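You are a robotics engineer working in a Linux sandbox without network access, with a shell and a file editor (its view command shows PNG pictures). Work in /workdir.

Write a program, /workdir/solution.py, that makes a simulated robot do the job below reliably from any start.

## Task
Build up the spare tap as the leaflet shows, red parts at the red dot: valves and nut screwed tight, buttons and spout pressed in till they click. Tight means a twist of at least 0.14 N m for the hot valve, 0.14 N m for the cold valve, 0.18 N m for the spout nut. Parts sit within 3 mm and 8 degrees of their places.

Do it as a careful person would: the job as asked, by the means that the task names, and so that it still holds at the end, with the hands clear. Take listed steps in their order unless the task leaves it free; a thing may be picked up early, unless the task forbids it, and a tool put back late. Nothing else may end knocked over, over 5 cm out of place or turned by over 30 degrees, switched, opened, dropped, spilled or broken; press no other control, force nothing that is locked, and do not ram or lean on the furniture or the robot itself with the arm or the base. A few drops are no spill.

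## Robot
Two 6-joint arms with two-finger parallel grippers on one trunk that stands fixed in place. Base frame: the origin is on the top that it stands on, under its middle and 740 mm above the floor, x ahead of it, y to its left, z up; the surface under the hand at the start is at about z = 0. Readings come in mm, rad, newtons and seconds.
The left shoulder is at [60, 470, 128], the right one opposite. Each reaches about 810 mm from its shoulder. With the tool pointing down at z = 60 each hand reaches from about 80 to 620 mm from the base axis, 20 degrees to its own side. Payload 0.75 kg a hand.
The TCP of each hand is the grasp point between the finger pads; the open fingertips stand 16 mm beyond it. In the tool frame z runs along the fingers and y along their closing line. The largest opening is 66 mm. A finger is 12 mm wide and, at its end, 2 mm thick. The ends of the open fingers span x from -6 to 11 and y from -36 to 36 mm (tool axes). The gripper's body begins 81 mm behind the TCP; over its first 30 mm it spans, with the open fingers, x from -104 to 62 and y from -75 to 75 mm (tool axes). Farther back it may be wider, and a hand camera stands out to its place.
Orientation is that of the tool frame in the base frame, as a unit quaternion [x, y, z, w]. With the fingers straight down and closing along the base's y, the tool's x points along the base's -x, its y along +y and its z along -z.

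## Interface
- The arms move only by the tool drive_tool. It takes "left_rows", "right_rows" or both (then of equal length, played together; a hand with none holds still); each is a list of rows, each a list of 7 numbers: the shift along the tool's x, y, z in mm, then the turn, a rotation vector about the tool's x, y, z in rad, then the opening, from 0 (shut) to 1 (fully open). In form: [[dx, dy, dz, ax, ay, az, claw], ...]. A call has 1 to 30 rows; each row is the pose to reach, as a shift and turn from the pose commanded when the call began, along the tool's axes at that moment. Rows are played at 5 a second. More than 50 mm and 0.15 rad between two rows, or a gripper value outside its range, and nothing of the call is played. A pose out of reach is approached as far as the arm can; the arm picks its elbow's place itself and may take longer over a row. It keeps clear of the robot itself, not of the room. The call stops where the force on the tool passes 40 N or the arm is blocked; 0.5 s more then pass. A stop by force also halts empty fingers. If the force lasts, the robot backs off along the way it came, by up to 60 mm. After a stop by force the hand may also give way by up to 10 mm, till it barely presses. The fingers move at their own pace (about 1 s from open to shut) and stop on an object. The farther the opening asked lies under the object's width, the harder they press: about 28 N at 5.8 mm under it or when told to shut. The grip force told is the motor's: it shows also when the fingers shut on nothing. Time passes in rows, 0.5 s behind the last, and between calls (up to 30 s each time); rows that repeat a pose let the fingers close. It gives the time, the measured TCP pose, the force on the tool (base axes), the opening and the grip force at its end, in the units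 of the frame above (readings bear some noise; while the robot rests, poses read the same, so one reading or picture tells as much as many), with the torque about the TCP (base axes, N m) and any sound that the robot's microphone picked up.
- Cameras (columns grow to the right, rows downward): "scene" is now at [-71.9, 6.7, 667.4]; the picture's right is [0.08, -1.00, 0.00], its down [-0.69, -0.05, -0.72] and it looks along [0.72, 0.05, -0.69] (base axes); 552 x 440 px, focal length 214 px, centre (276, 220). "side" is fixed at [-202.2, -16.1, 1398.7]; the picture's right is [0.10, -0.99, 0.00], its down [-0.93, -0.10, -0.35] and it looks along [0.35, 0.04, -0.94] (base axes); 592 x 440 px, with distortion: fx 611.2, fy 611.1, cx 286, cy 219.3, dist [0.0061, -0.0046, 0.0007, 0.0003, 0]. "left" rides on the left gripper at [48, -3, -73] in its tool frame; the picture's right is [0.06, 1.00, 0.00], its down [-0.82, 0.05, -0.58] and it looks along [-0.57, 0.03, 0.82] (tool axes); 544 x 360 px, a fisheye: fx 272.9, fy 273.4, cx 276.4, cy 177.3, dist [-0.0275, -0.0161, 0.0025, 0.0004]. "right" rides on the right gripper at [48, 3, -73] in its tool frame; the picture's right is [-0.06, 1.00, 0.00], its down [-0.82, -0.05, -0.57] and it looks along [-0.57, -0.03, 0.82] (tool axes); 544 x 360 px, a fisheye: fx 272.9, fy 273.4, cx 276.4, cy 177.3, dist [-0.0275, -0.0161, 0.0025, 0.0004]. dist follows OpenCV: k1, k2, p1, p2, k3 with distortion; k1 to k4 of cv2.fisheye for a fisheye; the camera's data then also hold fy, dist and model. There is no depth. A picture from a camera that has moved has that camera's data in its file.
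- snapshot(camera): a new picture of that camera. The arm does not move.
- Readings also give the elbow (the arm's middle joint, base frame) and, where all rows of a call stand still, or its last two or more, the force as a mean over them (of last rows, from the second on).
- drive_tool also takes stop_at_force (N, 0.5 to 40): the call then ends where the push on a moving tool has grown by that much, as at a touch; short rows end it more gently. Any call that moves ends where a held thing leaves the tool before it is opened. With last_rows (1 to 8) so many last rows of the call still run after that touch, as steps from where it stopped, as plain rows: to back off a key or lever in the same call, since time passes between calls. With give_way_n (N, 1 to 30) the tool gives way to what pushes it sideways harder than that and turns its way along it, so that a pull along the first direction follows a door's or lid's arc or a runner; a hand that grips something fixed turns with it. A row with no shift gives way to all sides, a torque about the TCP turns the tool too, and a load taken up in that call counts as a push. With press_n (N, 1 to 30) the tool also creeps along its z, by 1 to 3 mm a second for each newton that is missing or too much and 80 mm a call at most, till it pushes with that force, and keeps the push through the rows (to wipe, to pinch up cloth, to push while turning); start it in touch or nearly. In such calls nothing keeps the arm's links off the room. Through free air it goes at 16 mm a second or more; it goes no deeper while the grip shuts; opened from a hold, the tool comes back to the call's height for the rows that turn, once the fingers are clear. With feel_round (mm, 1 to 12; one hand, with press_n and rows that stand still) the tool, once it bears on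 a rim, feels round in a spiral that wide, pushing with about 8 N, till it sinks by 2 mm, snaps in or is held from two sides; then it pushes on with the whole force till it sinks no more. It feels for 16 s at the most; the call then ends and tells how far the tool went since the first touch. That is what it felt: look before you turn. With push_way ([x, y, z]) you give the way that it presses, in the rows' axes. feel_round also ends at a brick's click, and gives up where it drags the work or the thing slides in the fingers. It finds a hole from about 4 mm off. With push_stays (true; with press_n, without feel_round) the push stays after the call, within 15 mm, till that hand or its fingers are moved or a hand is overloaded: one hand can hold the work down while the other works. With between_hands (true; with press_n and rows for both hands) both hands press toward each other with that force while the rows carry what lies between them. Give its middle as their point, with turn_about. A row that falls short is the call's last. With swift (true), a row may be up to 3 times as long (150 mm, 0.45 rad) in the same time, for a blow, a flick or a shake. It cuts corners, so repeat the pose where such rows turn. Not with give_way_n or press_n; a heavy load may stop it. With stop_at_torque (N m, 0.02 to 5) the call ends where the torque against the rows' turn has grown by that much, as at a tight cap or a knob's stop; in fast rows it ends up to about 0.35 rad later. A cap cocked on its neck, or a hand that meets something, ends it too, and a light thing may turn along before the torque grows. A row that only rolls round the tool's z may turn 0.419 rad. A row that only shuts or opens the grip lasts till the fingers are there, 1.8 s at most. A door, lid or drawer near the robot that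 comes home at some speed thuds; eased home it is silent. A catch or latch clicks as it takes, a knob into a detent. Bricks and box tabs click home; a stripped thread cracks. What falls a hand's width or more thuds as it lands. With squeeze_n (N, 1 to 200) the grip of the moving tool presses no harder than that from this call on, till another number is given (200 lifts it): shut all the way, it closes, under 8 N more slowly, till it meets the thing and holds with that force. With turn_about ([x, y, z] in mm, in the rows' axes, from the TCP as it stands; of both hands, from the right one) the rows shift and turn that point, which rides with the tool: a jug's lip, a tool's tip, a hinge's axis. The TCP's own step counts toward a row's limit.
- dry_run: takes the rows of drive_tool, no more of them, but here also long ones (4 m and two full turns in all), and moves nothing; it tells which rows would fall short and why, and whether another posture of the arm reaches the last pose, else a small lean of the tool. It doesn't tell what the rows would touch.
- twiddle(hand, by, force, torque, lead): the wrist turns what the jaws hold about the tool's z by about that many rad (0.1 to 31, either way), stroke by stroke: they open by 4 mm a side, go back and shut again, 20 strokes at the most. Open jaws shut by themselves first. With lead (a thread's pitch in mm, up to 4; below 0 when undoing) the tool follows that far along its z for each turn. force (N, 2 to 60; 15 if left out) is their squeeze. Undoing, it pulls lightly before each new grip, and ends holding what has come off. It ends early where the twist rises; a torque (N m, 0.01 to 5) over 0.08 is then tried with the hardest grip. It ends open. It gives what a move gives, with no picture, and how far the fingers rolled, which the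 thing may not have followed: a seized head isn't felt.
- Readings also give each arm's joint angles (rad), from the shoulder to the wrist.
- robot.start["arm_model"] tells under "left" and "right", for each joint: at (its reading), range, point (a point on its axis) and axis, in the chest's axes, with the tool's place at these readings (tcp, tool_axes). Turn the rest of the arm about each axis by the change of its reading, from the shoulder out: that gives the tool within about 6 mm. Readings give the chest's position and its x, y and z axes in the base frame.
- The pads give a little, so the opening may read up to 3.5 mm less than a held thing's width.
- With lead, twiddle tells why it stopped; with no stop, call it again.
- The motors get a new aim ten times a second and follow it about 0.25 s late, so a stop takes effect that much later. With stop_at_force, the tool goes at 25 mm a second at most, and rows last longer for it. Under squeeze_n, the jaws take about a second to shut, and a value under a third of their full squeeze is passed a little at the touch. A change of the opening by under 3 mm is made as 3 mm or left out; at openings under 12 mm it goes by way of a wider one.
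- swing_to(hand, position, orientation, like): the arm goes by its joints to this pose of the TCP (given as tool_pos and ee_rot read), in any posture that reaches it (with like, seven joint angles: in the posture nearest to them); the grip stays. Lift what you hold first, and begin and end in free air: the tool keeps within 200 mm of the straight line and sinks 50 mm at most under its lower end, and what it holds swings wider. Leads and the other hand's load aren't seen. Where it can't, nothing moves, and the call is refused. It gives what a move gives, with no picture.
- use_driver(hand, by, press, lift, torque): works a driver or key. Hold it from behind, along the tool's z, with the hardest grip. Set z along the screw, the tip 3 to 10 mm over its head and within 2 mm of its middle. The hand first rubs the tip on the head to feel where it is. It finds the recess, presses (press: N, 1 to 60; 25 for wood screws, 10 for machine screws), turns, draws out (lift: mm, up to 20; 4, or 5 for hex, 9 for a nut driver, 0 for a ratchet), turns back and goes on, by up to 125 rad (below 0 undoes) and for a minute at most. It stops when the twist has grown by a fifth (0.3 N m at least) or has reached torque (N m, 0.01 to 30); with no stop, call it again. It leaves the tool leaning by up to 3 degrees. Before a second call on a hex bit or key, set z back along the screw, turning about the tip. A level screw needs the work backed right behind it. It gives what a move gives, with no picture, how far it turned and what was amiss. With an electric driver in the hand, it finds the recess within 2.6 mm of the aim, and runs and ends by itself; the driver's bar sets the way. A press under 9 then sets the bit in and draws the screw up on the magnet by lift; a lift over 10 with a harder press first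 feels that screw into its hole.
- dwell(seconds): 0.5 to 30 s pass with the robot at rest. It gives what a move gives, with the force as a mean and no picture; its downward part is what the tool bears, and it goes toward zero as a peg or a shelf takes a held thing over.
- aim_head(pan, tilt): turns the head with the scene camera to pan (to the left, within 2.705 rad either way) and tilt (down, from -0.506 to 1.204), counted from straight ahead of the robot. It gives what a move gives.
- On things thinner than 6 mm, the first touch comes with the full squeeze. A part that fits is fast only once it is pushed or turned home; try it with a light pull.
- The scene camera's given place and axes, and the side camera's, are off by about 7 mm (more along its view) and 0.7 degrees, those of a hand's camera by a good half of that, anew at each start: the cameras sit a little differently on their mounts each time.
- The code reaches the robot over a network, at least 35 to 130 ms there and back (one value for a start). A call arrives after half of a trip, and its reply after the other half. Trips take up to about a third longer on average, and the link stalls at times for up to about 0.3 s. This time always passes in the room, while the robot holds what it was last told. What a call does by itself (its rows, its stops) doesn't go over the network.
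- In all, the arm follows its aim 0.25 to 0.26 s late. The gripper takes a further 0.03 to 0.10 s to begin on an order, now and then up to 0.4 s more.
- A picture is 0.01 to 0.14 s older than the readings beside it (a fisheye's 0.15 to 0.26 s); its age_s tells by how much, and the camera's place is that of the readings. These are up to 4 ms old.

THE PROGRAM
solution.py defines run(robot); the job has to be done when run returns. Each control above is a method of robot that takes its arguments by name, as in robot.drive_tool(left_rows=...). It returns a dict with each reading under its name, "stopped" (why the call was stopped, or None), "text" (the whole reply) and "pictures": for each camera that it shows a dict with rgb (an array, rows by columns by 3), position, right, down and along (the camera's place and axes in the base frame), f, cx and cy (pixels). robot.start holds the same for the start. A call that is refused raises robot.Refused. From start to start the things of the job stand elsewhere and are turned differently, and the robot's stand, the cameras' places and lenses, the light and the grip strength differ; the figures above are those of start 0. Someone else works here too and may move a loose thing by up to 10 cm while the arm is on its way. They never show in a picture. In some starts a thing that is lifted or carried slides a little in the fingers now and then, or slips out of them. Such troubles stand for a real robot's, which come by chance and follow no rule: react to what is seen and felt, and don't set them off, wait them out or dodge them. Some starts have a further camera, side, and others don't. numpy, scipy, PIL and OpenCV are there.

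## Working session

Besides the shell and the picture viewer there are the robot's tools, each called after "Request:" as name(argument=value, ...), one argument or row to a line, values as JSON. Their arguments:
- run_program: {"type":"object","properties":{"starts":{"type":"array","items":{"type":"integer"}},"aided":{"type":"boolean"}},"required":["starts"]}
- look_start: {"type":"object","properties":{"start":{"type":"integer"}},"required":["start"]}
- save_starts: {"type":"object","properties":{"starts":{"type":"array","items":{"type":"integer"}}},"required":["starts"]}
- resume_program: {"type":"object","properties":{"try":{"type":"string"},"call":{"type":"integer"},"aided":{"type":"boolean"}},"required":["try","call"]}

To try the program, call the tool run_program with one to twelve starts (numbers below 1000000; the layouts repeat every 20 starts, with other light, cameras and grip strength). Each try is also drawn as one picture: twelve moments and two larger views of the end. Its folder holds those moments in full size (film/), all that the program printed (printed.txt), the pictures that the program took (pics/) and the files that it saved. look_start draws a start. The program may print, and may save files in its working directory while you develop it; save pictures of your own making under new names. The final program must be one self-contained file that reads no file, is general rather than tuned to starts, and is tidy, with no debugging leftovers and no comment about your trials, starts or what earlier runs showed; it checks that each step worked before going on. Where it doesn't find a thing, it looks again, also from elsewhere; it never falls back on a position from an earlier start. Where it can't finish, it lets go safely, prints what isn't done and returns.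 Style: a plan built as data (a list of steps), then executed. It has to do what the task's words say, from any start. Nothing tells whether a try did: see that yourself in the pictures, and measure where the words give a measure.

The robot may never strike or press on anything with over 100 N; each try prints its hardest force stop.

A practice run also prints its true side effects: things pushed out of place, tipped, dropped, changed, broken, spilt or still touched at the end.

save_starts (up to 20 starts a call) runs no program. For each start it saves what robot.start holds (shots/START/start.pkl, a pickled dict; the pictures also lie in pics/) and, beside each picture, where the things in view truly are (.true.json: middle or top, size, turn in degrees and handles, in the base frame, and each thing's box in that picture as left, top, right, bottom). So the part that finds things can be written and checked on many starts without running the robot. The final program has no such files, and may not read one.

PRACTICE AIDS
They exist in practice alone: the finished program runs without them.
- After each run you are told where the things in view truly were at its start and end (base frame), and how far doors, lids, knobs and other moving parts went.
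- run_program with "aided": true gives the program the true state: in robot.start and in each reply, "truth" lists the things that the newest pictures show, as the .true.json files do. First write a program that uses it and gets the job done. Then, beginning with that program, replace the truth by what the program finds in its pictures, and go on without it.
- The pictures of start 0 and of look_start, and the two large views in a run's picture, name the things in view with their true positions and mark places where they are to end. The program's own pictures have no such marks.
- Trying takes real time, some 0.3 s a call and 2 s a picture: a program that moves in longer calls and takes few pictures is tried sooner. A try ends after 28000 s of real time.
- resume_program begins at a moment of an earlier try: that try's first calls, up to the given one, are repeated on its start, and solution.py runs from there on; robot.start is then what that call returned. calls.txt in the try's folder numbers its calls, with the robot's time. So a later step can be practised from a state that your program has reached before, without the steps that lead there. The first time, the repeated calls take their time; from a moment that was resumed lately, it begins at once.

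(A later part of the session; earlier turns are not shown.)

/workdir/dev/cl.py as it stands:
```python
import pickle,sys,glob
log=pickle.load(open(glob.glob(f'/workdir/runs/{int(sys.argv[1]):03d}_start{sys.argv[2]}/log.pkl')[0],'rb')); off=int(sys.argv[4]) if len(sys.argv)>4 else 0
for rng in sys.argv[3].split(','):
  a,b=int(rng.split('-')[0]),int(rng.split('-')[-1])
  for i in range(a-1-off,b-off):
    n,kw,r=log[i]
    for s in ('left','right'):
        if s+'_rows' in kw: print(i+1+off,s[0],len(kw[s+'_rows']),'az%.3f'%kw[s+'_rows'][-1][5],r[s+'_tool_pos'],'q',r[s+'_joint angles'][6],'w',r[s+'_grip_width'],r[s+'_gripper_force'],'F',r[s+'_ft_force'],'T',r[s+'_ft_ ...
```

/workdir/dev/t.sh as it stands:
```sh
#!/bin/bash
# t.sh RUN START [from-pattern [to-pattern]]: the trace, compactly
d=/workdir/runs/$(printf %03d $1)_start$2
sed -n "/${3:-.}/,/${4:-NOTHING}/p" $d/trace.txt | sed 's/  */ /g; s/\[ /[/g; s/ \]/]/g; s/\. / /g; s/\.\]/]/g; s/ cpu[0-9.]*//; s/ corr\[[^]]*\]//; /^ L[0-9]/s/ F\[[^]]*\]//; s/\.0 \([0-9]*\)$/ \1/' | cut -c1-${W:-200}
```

Request:
run_program(
  starts=[70,71,74,90,91,94,68,63],
  aided=true,
)

```text
start 70: the program ran to its end; ended at 1045 s after 605 calls; force stops 0; side effects: none; picture: runs/067_start70/film.png
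truly, at the start (base frame, mm): valve jumper middle [273.0, 140.0, 42.0], turned -90.0 degrees; fibre washer middle [273.0, 80.0, 35.0], turned -90.0 degrees; valve shroud middle [418.0, 145.0, 41.0], turned -90.0 degrees; cross head middle [388.0, 240.0, 33.0], turned -110.0 degrees; valve jumper middle [273.0, -180.0, 42.0], turned -90.0 degrees; fibre washer middle [273.0, -120.0, 35.0], turned -90.0 degrees; valve shroud middle [418.0, -185.0, 41.0], turned -90.0 degrees; cross head middle [388.0, -280.0, 33.0], turned -70.0 degrees; spout seal middle [273.0, 15.0, 36.0], turned -90.0 degrees; hot valve middle [348.0, 155.0, 60.0], turned -90.0 degrees; index button middle [303.0, 225.0, 30.0], turned -90.0 degrees; cold valve middle [348.0, -195.0, 60.0], turned -90.0 degrees; index button middle [303.0, -265.0, 30.0], turned -90.0 degrees; spout nut middle [273.0, -55.0, 33.0], turned -90.0 degrees; swan neck spout middle [475.0, -205.0, 117.0], turned -180.0 degrees; mixer body middle [400.0, -20.0, 56.0], turned -90.0 degrees
truly, at the end (base frame, mm): valve jumper middle [373.0, 54.0, 78.0], turned -90.0 degrees; fibre washer middle [372.0, 54.0, 81.0], turned -75.0 degrees; valve shroud middle [373.0, 54.0, 99.0], turned -132.0 degrees; cross head middle [373.0, 54.0, 125.0], turned -89.0 degrees; valve jumper middle [373.0, -96.0, 78.0], turned -90.0 degrees; valve shroud middle [372.0, -94.0, 99.0], turned 45.0 degrees; cross head middle [372.0, -96.0, 125.0], turned 0.0 degrees; spout seal middle [373.0, -20.0, 88.0], turned -105.0 degrees; hot valve middle [373.0, 55.0, 106.0], turned -105.0 degrees; index button middle [373.0, 55.0, 141.0], turned -119.0 degrees; cold valve middle [373.0, -95.0, 106.0], turned -74.0 degrees; index button middle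 [373.0, -95.0, 141.0], turned -44.0 degrees; spout nut middle [373.0, -20.0, 84.0], turned -141.0 degrees; swan neck spout middle [317.0, -21.0, 153.0], turned -89.0 degrees; mixer body middle [399.0, -20.0, 56.0], turned -90.0 degrees; mixer board middle [363.0, -20.0, 30.0], turned -90.0 degrees
c605 done 167 looks
c605 wall 2342 cpu 198

start 71: the program ran to its end; ended at 1084 s after 612 calls; force stops 0; side effects: none; picture: runs/067_start71/film.png
truly, at the start (base frame, mm): valve jumper middle [273.0, 190.0, 42.0], turned -90.0 degrees; fibre washer middle [273.0, 130.0, 35.0], turned -90.0 degrees; valve shroud middle [418.0, 195.0, 41.0], turned -90.0 degrees; cross head middle [388.0, 290.0, 33.0], turned -110.0 degrees; valve jumper middle [273.0, -130.0, 42.0], turned -90.0 degrees; fibre washer middle [273.0, -70.0, 35.0], turned -90.0 degrees; valve shroud middle [418.0, -135.0, 41.0], turned -90.0 degrees; cross head middle [388.0, -230.0, 33.0], turned -70.0 degrees; spout seal middle [273.0, 65.0, 36.0], turned -90.0 degrees; hot valve middle [348.0, 205.0, 60.0], turned -90.0 degrees; index button middle [303.0, 275.0, 30.0], turned -90.0 degrees; cold valve middle [348.0, -145.0, 60.0], turned -90.0 degrees; index button middle [303.0, -215.0, 30.0], turned -90.0 degrees; spout nut middle [273.0, -5.0, 33.0], turned -90.0 degrees; swan neck spout middle [475.0, -155.0, 117.0], turned -180.0 degrees; mixer body middle [399.0, 30.0, 56.0], turned -90.0 degrees
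truly, at the end (base frame, mm): valve jumper middle [374.0, 106.0, 78.0], turned -75.0 degrees; fibre washer middle [373.0, 105.0, 81.0], turned -54.0 degrees; valve shroud middle [373.0, 104.0, 99.0], turned -105.0 degrees; cross head middle [372.0, 105.0, 125.0], turned -88.0 degrees; valve jumper middle [372.0, -44.0, 78.0], turned -90.0 degrees; fibre washer middle [372.0, -44.0, 81.0], turned -106.0 degrees; valve shroud middle [372.0, -45.0, 99.0], turned -61.0 degrees; cross head middle [373.0, -45.0, 125.0], turned 1.0 degrees; spout seal middle [373.0, 31.0, 88.0], turned -60.0 degrees; hot valve middle [373.0, 105.0, 106.0], turned -102.0 degrees; index button middle [373.0, 105.0, 141.0], turned -120.0 degrees; cold valve middle [373.0, -45.0, 106.0], turned -78.0 degrees; index button middle [373.0, -45.0, 141.0], turned -104.0 degrees; spout nut middle [373.0, 30.0, 84.0], turned -109.0 degrees; swan neck spout middle [317.0, 29.0, 153.0], turned -89.0 degrees; mixer body middle [399.0, 30.0, 56.0], turned -90.0 degrees
c612 done 171 looks
c612 wall 2349 cpu 198

start 74: the program ran to its end; ended at 1140 s after 678 calls; force stops 0; side effects: none; picture: runs/067_start74/film.png
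truly, at the start (base frame, mm): valve jumper middle [273.0, 190.0, 42.0], turned -90.0 degrees; fibre washer middle [273.0, 130.0, 35.0], turned -90.0 degrees; valve shroud middle [418.0, 195.0, 41.0], turned -90.0 degrees; cross head middle [388.0, 290.0, 33.0], turned -110.0 degrees; valve jumper middle [273.0, -130.0, 42.0], turned -90.0 degrees; fibre washer middle [273.0, -70.0, 35.0], turned -90.0 degrees; valve shroud middle [418.0, -135.0, 41.0], turned -90.0 degrees; cross head middle [388.0, -230.0, 33.0], turned -70.0 degrees; spout seal middle [273.0, 65.0, 36.0], turned -90.0 degrees; hot valve middle [348.0, 205.0, 60.0], turned -90.0 degrees; index button middle [303.0, 275.0, 30.0], turned -90.0 degrees; cold valve middle [348.0, -145.0, 60.0], turned -90.0 degrees; index button middle [303.0, -215.0, 30.0], turned -90.0 degrees; spout nut middle [273.0, -5.0, 33.0], turned -90.0 degrees; swan neck spout middle [475.0, -155.0, 117.0], turned 180.0 degrees; mixer body middle [400.0, 30.0, 56.0], turned -90.0 degrees
truly, at the end (base frame, mm): valve jumper middle [372.0, 106.0, 78.0], turned -76.0 degrees; fibre washer middle [372.0, 105.0, 81.0], turned -76.0 degrees; valve shroud middle [372.0, 105.0, 99.0], turned -135.0 degrees; cross head middle [372.0, 105.0, 125.0], turned -89.0 degrees; valve jumper middle [372.0, -44.0, 78.0], turned -105.0 degrees; fibre washer middle [372.0, -44.0, 81.0], turned -114.0 degrees; valve shroud middle [372.0, -43.0, 99.0], turned -17.0 degrees; cross head middle [373.0, -44.0, 125.0], turned 0.0 degrees; spout seal middle [373.0, 31.0, 88.0], turned -60.0 degrees; hot valve middle [372.0, 105.0, 106.0], turned -106.0 degrees; index button middle [372.0, 105.0, 141.0], turned -118.0 degrees; cold valve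 middle [373.0, -45.0, 106.0], turned -74.0 degrees; index button middle [373.0, -45.0, 141.0], turned -106.0 degrees; spout nut middle [372.0, 30.0, 84.0], turned -106.0 degrees; swan neck spout middle [316.0, 30.0, 153.0], turned -90.0 degrees; mixer body middle [399.0, 31.0, 56.0], turned -90.0 degrees
c399 shroud over the cold valve: the shroud isn't where it was
c678 done 182 looks
c678 wall 2522 cpu 224

start 90: the program ran to its end; ended at 1151 s after 660 calls; force stops 0; side effects: none; picture: runs/067_start90/film.png
truly, at the start (base frame, mm): valve jumper middle [273.0, 140.0, 42.0], turned -90.0 degrees; fibre washer middle [273.0, 80.0, 35.0], turned -90.0 degrees; valve shroud middle [418.0, 145.0, 41.0], turned -90.0 degrees; cross head middle [388.0, 240.0, 33.0], turned -110.0 degrees; valve jumper middle [273.0, -180.0, 42.0], turned -90.0 degrees; fibre washer middle [273.0, -120.0, 35.0], turned -90.0 degrees; valve shroud middle [418.0, -185.0, 41.0], turned -90.0 degrees; cross head middle [388.0, -280.0, 33.0], turned -70.0 degrees; spout seal middle [273.0, 15.0, 36.0], turned -90.0 degrees; hot valve middle [348.0, 155.0, 60.0], turned -90.0 degrees; index button middle [303.0, 225.0, 30.0], turned -90.0 degrees; cold valve middle [348.0, -195.0, 60.0], turned -90.0 degrees; index button middle [303.0, -265.0, 30.0], turned -90.0 degrees; spout nut middle [273.0, -55.0, 33.0], turned -90.0 degrees; swan neck spout middle [475.0, -205.0, 117.0], turned 180.0 degrees; mixer body middle [400.0, -20.0, 56.0], turned -90.0 degrees
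truly, at the end (base frame, mm): valve jumper middle [373.0, 55.0, 78.0], turned -90.0 degrees; fibre washer middle [373.0, 54.0, 81.0], turned -84.0 degrees; valve shroud middle [373.0, 55.0, 99.0], turned -120.0 degrees; cross head middle [373.0, 54.0, 125.0], turned -89.0 degrees; valve jumper middle [372.0, -96.0, 78.0], turned -56.0 degrees; fibre washer middle [372.0, -96.0, 81.0], turned -122.0 degrees; valve shroud middle [372.0, -95.0, 99.0], turned 45.0 degrees; cross head middle [372.0, -96.0, 125.0], turned 0.0 degrees; spout seal middle [373.0, -21.0, 88.0], turned -105.0 degrees; hot valve middle [373.0, 54.0, 106.0], turned -106.0 degrees; index button middle [373.0, 54.0, 141.0], turned -71.0 degrees; cold valve middle [372.0, -96.0, 106.0], turned -74.0 degrees; index button middle [372.0, -96.0, 141.0], turned -42.0 degrees; spout nut middle [373.0, -21.0, 84.0], turned -138.0 degrees; swan neck spout middle [317.0, -20.0, 153.0], turned -90.0 degrees; mixer body middle [399.0, -21.0, 56.0], turned -90.0 degrees
c73 jumper into the cold port: the jumper isn't where it was
c660 done 191 looks
c660 wall 2437 cpu 223

start 91: the program ran to its end; ended at 1044 s after 585 calls; force stops 0; side effects: none; picture: runs/067_start91/film.png
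truly, at the start (base frame, mm): valve jumper middle [273.0, 190.0, 42.0], turned -90.0 degrees; fibre washer middle [273.0, 130.0, 35.0], turned -90.0 degrees; valve shroud middle [418.0, 195.0, 41.0], turned -90.0 degrees; cross head middle [388.0, 290.0, 33.0], turned -110.0 degrees; valve jumper middle [273.0, -130.0, 42.0], turned -90.0 degrees; fibre washer middle [273.0, -70.0, 35.0], turned -90.0 degrees; valve shroud middle [418.0, -135.0, 41.0], turned -90.0 degrees; cross head middle [388.0, -230.0, 33.0], turned -70.0 degrees; spout seal middle [273.0, 65.0, 36.0], turned -90.0 degrees; hot valve middle [348.0, 205.0, 60.0], turned -90.0 degrees; index button middle [303.0, 275.0, 30.0], turned -90.0 degrees; cold valve middle [348.0, -145.0, 60.0], turned -90.0 degrees; index button middle [303.0, -215.0, 30.0], turned -90.0 degrees; spout nut middle [273.0, -5.0, 33.0], turned -90.0 degrees; swan neck spout middle [475.0, -155.0, 117.0], turned -180.0 degrees; mixer body middle [399.0, 30.0, 56.0], turned -90.0 degrees
truly, at the end (base frame, mm): valve jumper middle [373.0, 105.0, 78.0], turned -75.0 degrees; fibre washer middle [372.0, 105.0, 81.0], turned -74.0 degrees; valve shroud middle [372.0, 106.0, 99.0], turned -60.0 degrees; cross head middle [372.0, 106.0, 125.0], turned -88.0 degrees; fibre washer middle [372.0, -45.0, 81.0], turned -94.0 degrees; valve shroud middle [373.0, -44.0, 99.0], turned -60.0 degrees; cross head middle [372.0, -45.0, 125.0], turned 0.0 degrees; spout seal middle [372.0, 30.0, 88.0], turned -60.0 degrees; hot valve middle [373.0, 106.0, 106.0], turned -103.0 degrees; index button middle [373.0, 106.0, 141.0], turned -76.0 degrees; cold valve middle [373.0, -44.0, 106.0], turned -74.0 degrees; index button middle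 [373.0, -44.0, 141.0], turned -105.0 degrees; spout nut middle [373.0, 31.0, 84.0], turned -86.0 degrees; swan neck spout middle [317.0, 30.0, 153.0], turned -90.0 degrees; mixer body middle [399.0, 31.0, 56.0], turned -90.0 degrees; mixer board middle [363.0, 30.0, 30.0], turned -90.0 degrees
c585 done 171 looks
c585 wall 2228 cpu 202

start 94: the program ran to its end; ended at 1186 s after 690 calls; force stops 0; side effects: none; picture: runs/067_start94/film.png
truly, at the start (base frame, mm): valve jumper middle [273.0, 190.0, 42.0], turned -90.0 degrees; fibre washer middle [273.0, 130.0, 35.0], turned -90.0 degrees; valve shroud middle [418.0, 195.0, 41.0], turned -90.0 degrees; cross head middle [388.0, 290.0, 33.0], turned -110.0 degrees; valve jumper middle [273.0, -130.0, 42.0], turned -90.0 degrees; fibre washer middle [273.0, -70.0, 35.0], turned -90.0 degrees; valve shroud middle [418.0, -135.0, 41.0], turned -90.0 degrees; cross head middle [388.0, -230.0, 33.0], turned -70.0 degrees; spout seal middle [273.0, 65.0, 36.0], turned -90.0 degrees; hot valve middle [348.0, 205.0, 60.0], turned -90.0 degrees; index button middle [303.0, 275.0, 30.0], turned -90.0 degrees; cold valve middle [348.0, -145.0, 60.0], turned -90.0 degrees; index button middle [303.0, -215.0, 30.0], turned -90.0 degrees; spout nut middle [273.0, -5.0, 33.0], turned -90.0 degrees; swan neck spout middle [475.0, -155.0, 117.0], turned 180.0 degrees; mixer body middle [400.0, 30.0, 56.0], turned -90.0 degrees
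truly, at the end (base frame, mm): valve jumper middle [374.0, 105.0, 78.0], turned -75.0 degrees; fibre washer middle [373.0, 105.0, 81.0], turned -75.0 degrees; valve shroud middle [373.0, 106.0, 99.0], turned -120.0 degrees; cross head middle [373.0, 106.0, 125.0], turned -89.0 degrees; valve jumper middle [372.0, -45.0, 78.0], turned -105.0 degrees; fibre washer middle [372.0, -45.0, 81.0], turned -105.0 degrees; valve shroud middle [373.0, -43.0, 99.0], turned 45.0 degrees; cross head middle [372.0, -45.0, 125.0], turned 0.0 degrees; spout seal middle [373.0, 31.0, 88.0], turned -75.0 degrees; hot valve middle [373.0, 105.0, 106.0], turned -113.0 degrees; index button middle [373.0, 105.0, 141.0], turned -76.0 degrees; cold valve middle [372.0, -45.0, 106.0], turned -75.0 degrees; index button middle [372.0, -45.0, 141.0], turned -74.0 degrees; spout nut middle [373.0, 30.0, 84.0], turned 147.0 degrees; swan neck spout middle [317.0, 29.0, 153.0], turned -89.0 degrees; mixer body middle [399.0, 30.0, 56.0], turned -90.0 degrees
c690 done 179 looks
c690 wall 2730 cpu 201

start 68: the program ran to its end; ended at 506 s after 214 calls; force stops 0; side effects: none; picture: runs/067_start68/film.png
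truly, at the start (base frame, mm): valve jumper middle [223.0, 90.0, 42.0], turned -90.0 degrees; fibre washer middle [223.0, 30.0, 35.0], turned -90.0 degrees; valve shroud middle [368.0, 95.0, 41.0], turned -90.0 degrees; cross head middle [338.0, 190.0, 33.0], turned -110.0 degrees; valve jumper middle [223.0, -230.0, 42.0], turned -90.0 degrees; fibre washer middle [223.0, -170.0, 35.0], turned -90.0 degrees; valve shroud middle [368.0, -235.0, 41.0], turned -90.0 degrees; cross head middle [338.0, -330.0, 33.0], turned -70.0 degrees; spout seal middle [223.0, -35.0, 36.0], turned -90.0 degrees; hot valve middle [298.0, 105.0, 60.0], turned -90.0 degrees; index button middle [253.0, 175.0, 30.0], turned -90.0 degrees; cold valve middle [298.0, -245.0, 60.0], turned -90.0 degrees; index button middle [253.0, -315.0, 30.0], turned -90.0 degrees; spout nut middle [223.0, -105.0, 33.0], turned -90.0 degrees; swan neck spout middle [425.0, -255.0, 117.0], turned -180.0 degrees; mixer body middle [350.0, -70.0, 56.0], turned -90.0 degrees
truly, at the end (base frame, mm): valve jumper middle [322.0, 5.0, 78.0], turned -75.0 degrees; fibre washer middle [223.0, 30.0, 35.0], turned -90.0 degrees; valve shroud middle [368.0, 95.0, 41.0], turned -90.0 degrees; cross head middle [338.0, 190.0, 33.0], turned -110.0 degrees; valve jumper middle [145.0, -222.0, 18.0], turned 172.0 degrees; fibre washer middle [223.0, -170.0, 35.0], turned -90.0 degrees; valve shroud middle [368.0, -235.0, 41.0], turned -90.0 degrees; cross head middle [338.0, -330.0, 33.0], turned -70.0 degrees; spout seal middle [223.0, -35.0, 36.0], turned -90.0 degrees; hot valve middle [298.0, 105.0, 60.0], turned -90.0 degrees; index button middle [253.0, 175.0, 30.0], turned -90.0 degrees; cold valve middle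 [298.0, -245.0, 60.0], turned -90.0 degrees; index button middle [253.0, -315.0, 30.0], turned -90.0 degrees; spout nut middle [223.0, -105.0, 33.0], turned -90.0 degrees; swan neck spout middle [425.0, -255.0, 117.0], turned -180.0 degrees; mixer board middle [313.0, -70.0, 30.0], turned -90.0 degrees
c76 jumper into the cold port: something is in the right hand's way
c82 jumper into the cold port: the jumper isn't where it was
c114 jumper into the cold port: the jumper isn't where it was
c158 jumper into the cold port: something is in the right hand's way
c164 jumper into the cold port: the jumper isn't where it was
c208 jumper into the cold port: something is in the right hand's way
c214 jumper into the cold port: the jumper isn't where it was
c214                  
  File "solution.py", line 1797, in bring
    self.fetch(part, port)
    
  File "solution.py", line 1702, in fetch
    self.take(part, choice)
    
  File "solution.py", line 1671, in take
    self.watch(part, FAINT_MATCH + 0.02)
    
  File "solution.py", line 1509, in watch
    raise Lost(f"the {part.kind} isn't where it was")
<run_path>.Lost: the jumper isn't where it was

c214 wall 995 cpu 201

start 63: the program ran to its end; ended at 1266 s after 752 calls; force stops 0; side effects: none; picture: runs/067_start63/film.png
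truly, at the start (base frame, mm): valve jumper middle [173.0, 140.0, 42.0], turned -90.0 degrees; fibre washer middle [173.0, 80.0, 35.0], turned -90.0 degrees; valve shroud middle [318.0, 145.0, 41.0], turned -90.0 degrees; cross head middle [288.0, 240.0, 33.0], turned -110.0 degrees; valve jumper middle [173.0, -180.0, 42.0], turned -90.0 degrees; fibre washer middle [173.0, -120.0, 35.0], turned -90.0 degrees; valve shroud middle [318.0, -185.0, 41.0], turned -90.0 degrees; cross head middle [288.0, -280.0, 33.0], turned -70.0 degrees; spout seal middle [173.0, 15.0, 36.0], turned -90.0 degrees; hot valve middle [248.0, 155.0, 60.0], turned -90.0 degrees; index button middle [203.0, 225.0, 30.0], turned -90.0 degrees; cold valve middle [248.0, -195.0, 60.0], turned -90.0 degrees; index button middle [203.0, -265.0, 30.0], turned -90.0 degrees; spout nut middle [173.0, -55.0, 33.0], turned -90.0 degrees; swan neck spout middle [375.0, -205.0, 117.0], turned -180.0 degrees; mixer body middle [300.0, -20.0, 56.0], turned -90.0 degrees
truly, at the end (base frame, mm): valve jumper middle [273.0, 55.0, 78.0], turned -102.0 degrees; fibre washer middle [273.0, 55.0, 81.0], turned -90.0 degrees; valve shroud middle [272.0, 56.0, 99.0], turned -60.0 degrees; cross head middle [273.0, 55.0, 125.0], turned -89.0 degrees; valve jumper middle [273.0, -95.0, 78.0], turned -90.0 degrees; fibre washer middle [272.0, -94.0, 81.0], turned -106.0 degrees; valve shroud middle [273.0, -95.0, 99.0], turned 120.0 degrees; cross head middle [272.0, -95.0, 125.0], turned 0.0 degrees; spout seal middle [272.0, -19.0, 88.0], turned -105.0 degrees; hot valve middle [273.0, 55.0, 106.0], turned -103.0 degrees; index button middle [273.0, 55.0, 141.0], turned -74.0 degrees; cold valve middle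 [273.0, -95.0, 106.0], turned -104.0 degrees; index button middle [273.0, -95.0, 141.0], turned -75.0 degrees; spout nut middle [273.0, -20.0, 84.0], turned -154.0 degrees; swan neck spout middle [216.0, -19.0, 153.0], turned -91.0 degrees; mixer leaflet middle [525.0, 199.0, 133.0], turned -91.0 degrees
c43 jumper into the hot port: the jumper isn't where it was
c604 spout pressed in: the spout doesn't go in
c631 spout pressed in: the spout doesn't go in
c683 spout pressed in: the spout doesn't go in
c752 done 223 looks
c752 wall 3028 cpu 242
```

```bash
cd /workdir && W=190 dev/t.sh 67 68 | sed -n '/STEP 1 /,$p' | head -70
```

```text
STEP 1 jumper into the cold port
 choose_hand 0 right lean0 spare20 own0
 travel l c60 to[-112.8 412.5 214.2] yaw-40 miss[-1 1.1 -0.6] elbow2.03
 travel r c61 to[-88.8 -156.3 71.8] yaw60 miss[-17.7 18.7 -7.7] elbow2.17
 L27 r c62 m0.23 | jumper m0.29/68 at[-90 -160.1 -0] tilt[-0 0] yaw-0 true[-90 -160 0.4] -90 0
 L28 r c64 m0.24 | jumper m0.27/43 at[-90 -160 -0] tilt[-0 0] yaw-0 true[-90 -160 0.4] -90 0
PRINT jumper into the cold port: something is in the right hand's way
checkpoint 1_1 after call 76
 jaws 26.5 -> 26.9 grip 0.0
 choose_hand 0 right lean0 spare20 own0
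 travel r c81 to[-88.8 -157.9 71.8] yaw60 miss[-14.6 13.5 -4.4] elbow2.18
 L29 r c82 m0.20 | jumper m0.01/64 at[-90 -160 -0] tilt[-0 0] yaw-0 true[-111 -134 -10.6] 172 101
PRINT jumper into the cold port: the jumper isn't where it was
checkpoint 1_2 after call 82
 jaws 26.5 -> 26.9 grip 0.0
 travel r c87 to[-45 -60 229] yaw-0 miss[-12.9 12.4 -2] elbow1.34
 L30 r c88 m0.21 | jumper m-0.01/42 at[-90 -160 -0] tilt[-0 0] yaw-0 true[-111 -134 -10.6] 172 101
 travel r c89 to[40 -165 229] yaw-0 miss[-18.2 10.6 -3.3] elbow1.39
 L31 r c90 m0.26 | jumper m0.00/0 at[-90 -160 -0] tilt[-0 0] yaw-0 true[-111 -134 -10.6] 172 101
 travel r c91 to[-87 -165 229] yaw-0 miss[-17.1 13.3 -7.8] elbow1.72
 L32 r c92 m0.20 | jumper m-0.02/42 at[-90 -160 -0] tilt[-0 0] yaw-0 true[-111 -134 -10.6] 172 101
 travel r c93 to[-25 -260 229] yaw-0 miss[-19.4 13.1 -7.3] elbow1.76
 L33 r c94 m0.23 | jumper m0.00/0 at[-90 -160 -0] tilt[-0 0] yaw-0 true[-111 -134 -10.6] 172 101
 travel r c95 to[-45 60 229] yaw-0 miss[-12.1 16.6 -5.2] elbow0.62
 L34 r c96 m0.21 | jumper m0.01/42 at[-90 -160 -0] tilt[-0 0] yaw-0 true[-111 -134 -10.6] 172 101
 travel r c97 to[-108.4 -267.9 215.2] yaw40 miss[-16.2 13.8 -9.6] elbow2.00
 travel l c98 to[40 165 229] yaw-0 miss[1 -1.3 -2.9] elbow0.80
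 L35 l c99 m0.22 | jumper m0.00/0 at[-90 -160 -0] tilt[-0 0] yaw-0 true[-111 -134 -10.6] 172 101
 travel l c100 to[-87 165 229] yaw-0 miss[-0.2 1.1 2.8] elbow1.23
 L36 l c101 m0.20 | jumper m0.06/15 at[-90 -160 -0] tilt[-0 0] yaw-0 true[-111 -134 -10.6] 172 101
 travel l c102 to[-25 260 229] yaw-0 miss[-1.5 0.1 2.8] elbow1.46
 L37 l c103 m0.20 | jumper m0.00/0 at[-90 -160 -0] tilt[-0 0] yaw-0 true[-111 -134 -10.6] 172 101
 travel l c104 to[-113.5 412.2 214.2] yaw-40 miss[-1.8 3.2 0.4] elbow2.03
 travel r c105 to[-136.5 -111.8 78] yaw-40 miss[-15.9 17.2 -6] elbow2.11
 L38 r c106 m0.28 | jumper m0.00/0 at[-97.1 -144.8 8.7] tilt[-44.1 36.5] yaw50 true[-111 -134 -10.6] 172 101
 travel r c107 to[-144.1 -149.4 78] yaw17 miss[-14.6 17.1 -6.3] elbow2.23
 L39 r c108 m0.24 | jumper m0.00/0 at[-97.1 -144.8 8.7] tilt[-44.1 36.5] yaw50 true[-111 -134 -10.6] 172 101
 travel r c109 to[-116.6 -176.1 78] yaw74 miss[-17 15.5 -7.4] elbow2.25
 L40 r c110 m0.23 | jumper m0.00/0 at[-97.1 -144.8 8.7] tilt[-44.1 36.5] yaw50 true[-111 -134 -10.6] 172 101
 inspect True jumper at[-111 -133.5 6.7] tilt100 m0.23/326 true(array([-111., -134., 7]), 172.0, 101)
 choose_hand inf left
 choose_hand 497 right lean70 spare20 own435
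 travel r c111 to[-128.4 -121.4 51] yaw145 miss[-14 16.6 -2.3] elbow2.12
 L41 r c112 m0.28 | jumper m0.22/86 at[-95.7 -143.8 9.9] tilt[-46.2 32.3] yaw-135 true[-111 -134 -10.6] 172 101
 L42 r c114 m0.21 | jumper m0.06/112 at[-95.7 -143.8 9.9] tilt[-46.2 32.3] yaw-135 true[-117 -140 -10.6] -135 100
PRINT jumper into the cold port: the jumper isn't where it was
checkpoint 1_3 after call 114
 jaws 26.5 -> 26.9 grip 0.1
 travel r c119 to[-45 -60 229] yaw-0 miss[-14 15.1 -1.8] elbow1.33
 L43 r c120 m0.22 | jumper m0.09/14 at[-95.7 -143.8 9.9] tilt[-46.2 32.3] yaw-135 true[-117 -140 -10.6] -135 100
 travel r c121 to[40 -165 229] yaw-0 miss[-17.5 14.6 -3] elbow1.39
 L44 r c122 m0.25 | jumper m0.00/0 at[-95.7 -143.8 9.9] tilt[-46.2 32.3] yaw-135 true[-117 -140 -10.6] -135 100
 travel r c123 to[-87 -165 229] yaw-0 miss[-17.5 15.4 -6.9] elbow1.73
 L45 r c124 m0.21 | jumper m0.07/43 at[-95.6 -143.9 9.9] tilt[-46.2 32.3] yaw-135 true[-117 -140 -10.6] -135 100
 travel r c125 to[-25 -260 229] yaw-0 miss[-18.2 14.4 -8.1] elbow1.76
 L46 r c126 m0.23 | jumper m0.00/0 at[-95.6 -143.9 9.9] tilt[-46.2 32.3] yaw-135 true[-117 -140 -10.6] -135 100
 travel r c127 to[-45 60 229] yaw-0 miss[-11.7 17.9 -4] elbow0.63
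 L47 r c128 m0.21 | jumper m0.07/46 at[-95.8 -143.7 9.8] tilt[-46.2 32.3] yaw-135 true[-117 -140 -10.6] -135 100
 travel r c129 to[-108.2 -267.8 215] yaw41 miss[-16.9 16.6 -9.7] elbow2.00
 travel l c130 to[40 165 229] yaw-0 miss[0.3 -1.6 -4.8] elbow0.79
 L48 l c131 m0.22 | jumper m0.00/0 at[-95.8 -143.7 9.8] tilt[-46.2 32.3] yaw-135 true[-117 -140 -10.6] -135 100
 travel l c132 to[-87 165 229] yaw-0 miss[-1 0.6 0.7] elbow1.22
 L49 l c133 m0.20 | jumper m0.03/30 at[-95.8 -143.7 9.8] tilt[-46.2 32.3] yaw-135 true[-117 -140 -10.6] -135 100
 travel l c134 to[-25 260 229] yaw-0 miss[-0.1 1.5 0.9] elbow1.46
 L50 l c135 m0.20 | jumper m0.00/0 at[-95.8 -143.7 9.8] tilt[-46.2 32.3] yaw-135 true[-117 -140 -10.6] -135 100
 travel l c136 to[-113.9 412.2 214.3] yaw-40 miss[-1.4 0.7 -1.6] elbow2.03
 travel r c137 to[-141.4 -118.7 78.5] yaw-40 miss[-14.4 18.9 -6.7] elbow2.14
 L51 r c138 m0.27 | jumper m0.00/0 at[-102.1 -151.5 9.9] tilt[-44.1 35] yaw17 true[-117 -140 -10.6] -135 100
 travel r c139 to[-149 -156.3 78.5] yaw17 miss[-16 18 -7.1] elbow2.26
 L52 r c140 m0.24 | jumper m0.00/0 at[-102.1 -151.5 9.9] tilt[-44.1 35] yaw17 true[-117 -140 -10.6] -135 100
```

View /workdir/runs/067_start68/film.png

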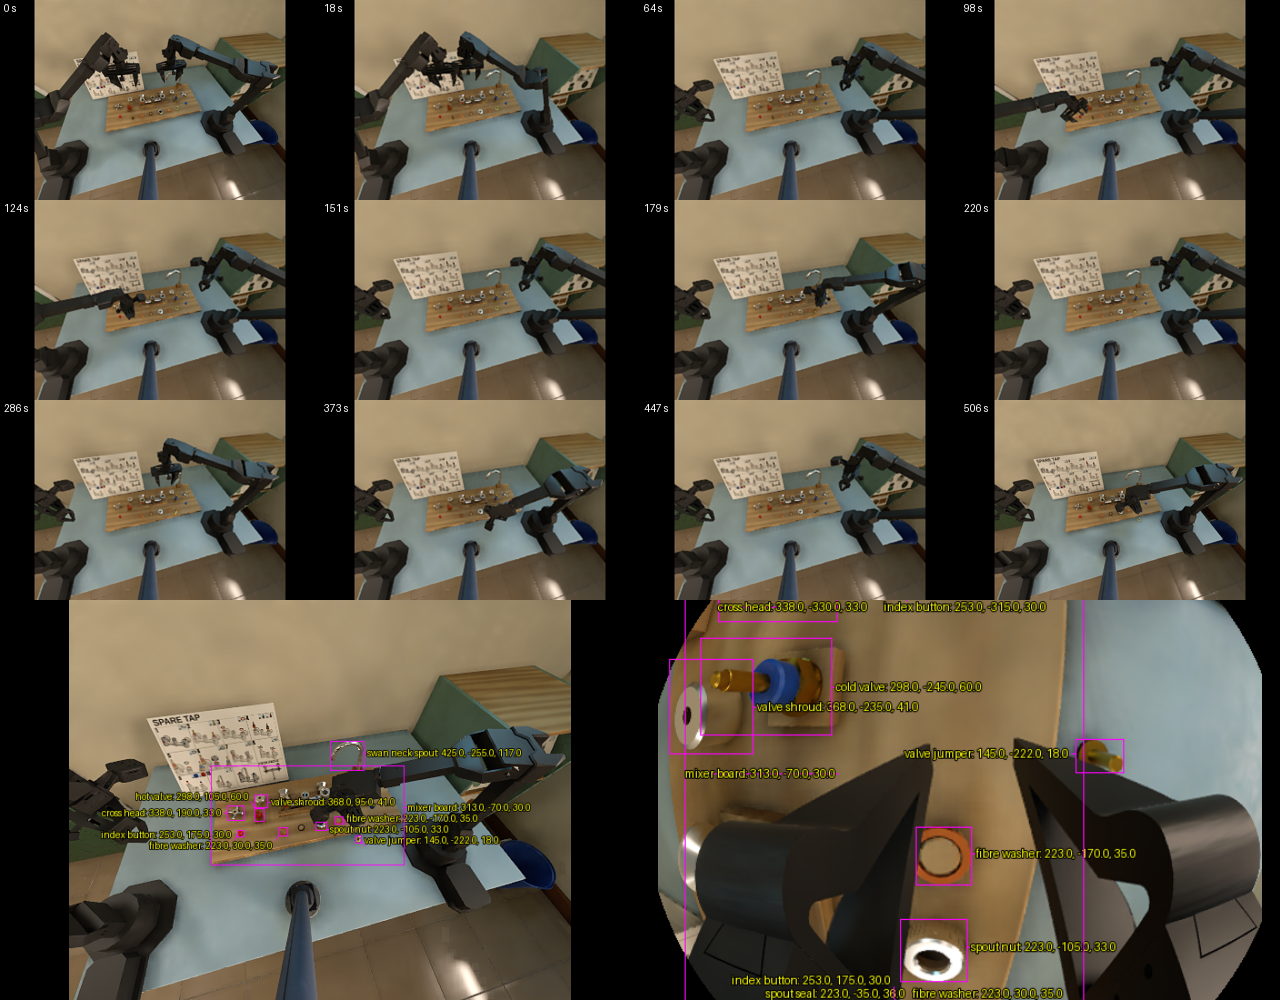

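```bash
cd /workdir && W=170 dev/t.sh 67 68 | sed -n '1,/STEP 0 /p' | grep -v '^ L' | head -50; python3 dev/cl.py 67 68 1-34 | cut -c1-220
```

```text
 travel r c2 to[-45 -60 229] yaw-0 miss[0 0.8 -0.7] elbow1.33
 travel r c4 to[40 -165 229] yaw-0 miss[0.3 -0.7 -1.5] elbow1.43
 travel r c6 to[-87 -165 229] yaw-0 miss[-2.8 -1.2 -0.2] elbow1.74
 travel r c8 to[-25 -260 229] yaw-0 miss[-1 -1.8 -1.7] elbow1.81
 travel r c10 to[-45 60 229] yaw-0 miss[-53.6 50.1 -16.8] elbow0.66
 travel r c12 to[-105.4 -269.6 212.6] yaw39 miss[-14.4 18.6 -11.3] elbow2.00
 travel l c14 to[40 165 229] yaw-0 miss[-2.6 -1.3 1.4] elbow0.83
 travel l c16 to[-87 165 229] yaw-0 miss[-1 2.6 2.1] elbow1.21
 travel l c18 to[-25 260 229] yaw-0 miss[-1.2 0.4 0.6] elbow1.46
 travel l c20 to[-108.3 411.8 209.7] yaw-40 miss[-0.3 1.9 -1.8] elbow2.04
 travel r c21 to[-120.3 -74 72.3] yaw-40 miss[-16.1 21 -7.9] elbow1.98
 travel r c23 to[-127.9 -111.6 72.3] yaw17 miss[-16.4 21.3 -7.1] elbow2.12
 travel r c25 to[-100.4 -138.3 72.3] yaw74 miss[-16.4 19.5 -7.4] elbow2.15
 inspect True washer at[-89.7 -99.8 10.8] tilt2 m0.27/273 true(array([-90., -100., 11]), -90.0, 0)
 travel r c27 to[-107.1 -268.1 213.7] yaw40 miss[-16.4 16.4 -6.9] elbow2.01
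 travel l c28 to[-120.2 74.6 72.3] yaw40 miss[0.6 -0.2 -1.5] elbow1.31
 travel l c30 to[-127.8 112.2 72.3] yaw-17 miss[-0 -0.3 0.2] elbow1.51
 travel l c32 to[-100.3 138.9 72.3] yaw-74 miss[-0.6 0.3 -1.1] elbow1.59
 inspect True washer at[-89.8 100 11] tilt3 m0.27/281 true(array([-90., 100., 11]), -90.0, 0)
 travel l c34 to[-90.1 218.4 71.5] yaw40 miss[0.8 0.1 -0.5] elbow1.89
 travel l c36 to[-97.8 256 71.5] yaw-17 miss[0.5 1.2 -0.6] elbow2.03
 travel l c38 to[-70.2 282.7 71.5] yaw-74 miss[-0.4 0.1 -0.3] elbow2.06
 inspect True button at[-59.9 244.5 5.7] tilt0 m0.33/195 true(array([-60., 245., 6]), -90.0, 0)
SURVEY 75.0 [('jumper', array([-89.3, -158.8, -0])), ('jumper', array([-89.1, 159.6, -0])), ('washer', array([-89.6, -99.7, 9.4])), ('washer', array([-89.7, 100 , 9.8])),
checkpoint 0 after call 39
STEP 0 jumper into the hot port
2 r 7 az-0.008 [265.8, -127.0, 255.0] q 1.019 w 66.1 0.1 F [-0.7, -0.8, -0.6] T [-0.03, 0.04, 0.01]  
4 r 9 az-0.001 [353.6, -231.4, 254.8] q 0.67 w 66.1 0.0 F [2.2, 2.6, 0.5] T [-0.01, 0.05, -0.02]  
6 r 9 az0.000 [228.2, -230.4, 254.1] q 0.948 w 66.1 0.0 F [2.3, 1.5, 1.9] T [-0.07, 0.06, -0.02]  
8 r 9 az-0.001 [291.0, -327.4, 255.0] q 0.536 w 66.1 0.1 F [1.0, 1.6, 1.0] T [0.05, -0.05, 0.0]  
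10 r 15 az0.005 [319.4, -56.0, 270.6] q 1.086 w 63.8 0.1 F [3.9, -23.4, 3.7] T [1.91, 0.95, 0.21]  
12 r 15 az-0.690 [223.7, -357.0, 248.8] q -0.084 w 66.1 0.1 F [1.5, 0.5, 2.1] T [-0.01, 0.03, 0.02]  
14 l 8 az-0.095 [356.5, 105.1, 252.8] q 0.984 w 66.1 0.1 F [2.7, -2.7, 2.4] T [0.09, 0.04, 0.01]  
16 l 9 az0.002 [229.8, 93.5, 252.2] q 1.236 w 66.1 0.1 F [1.4, -3.0, 2.5] T [0.06, 0.03, -0.01]  
18 l 9 az0.001 [291.2, 194.2, 254.8] q 0.976 w 66.1 0.0 F [1.4, -1.8, 0.1] T [-0.1, -0.01, 0.01]  
20 l 11 az0.700 [204.3, 343.6, 239.5] q 0.126 w 66.1 0.0 F [1.7, -1.9, 1.9] T [0.07, 0.05, 0.04]  
21 r 16 az1.381 [207.0, -160.0, 105.2] q 1.815 w 66.1 0.1 F [0.4, 0.3, 1.4] T [-0.02, 0.02, 0.0]  
23 r 14 az-1.001 [199.5, -198.0, 104.3] q 0.794 w 66.1 0.0 F [0.1, -0.6, 1.1] T [-0.06, 0.05, 0.01]  
25 r 14 az-0.999 [226.8, -223.5, 105.0] q -0.328 w 66.1 0.1 F [1.0, 0.5, 2.1] T [-0.04, 0.03, -0.02]  
27 r 11 az0.603 [223.3, -352.6, 245.5] q -0.087 w 66.1 0.0 F [0.1, 0.4, -0.8] T [0.05, -0.1, 0.01]  
28 l 16 az-1.393 [197.9, 9.4, 97.2] q 2.072 w 66.1 0.1 F [0.0, -1.1, 1.4] T [0.1, 0.0, -0.01]  
30 l 13 az1.005 [189.0, 44.7, 96.7] q 1.077 w 66.1 0.1 F [0.8, -0.7, 1.8] T [0.09, 0.01, 0.02]  
32 l 13 az1.003 [217.2, 71.8, 97.8] q -0.01 w 66.1 0.0 F [0.6, -0.9, 0.9] T [0.05, 0.04, -0.01]  
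34 l 21 az-1.997 [224.7, 151.7, 97.1] q 1.885 w 66.1 0.1 F [-0.6, -0.5, 1.8] T [0.04, 0.07, 0.02]  
```

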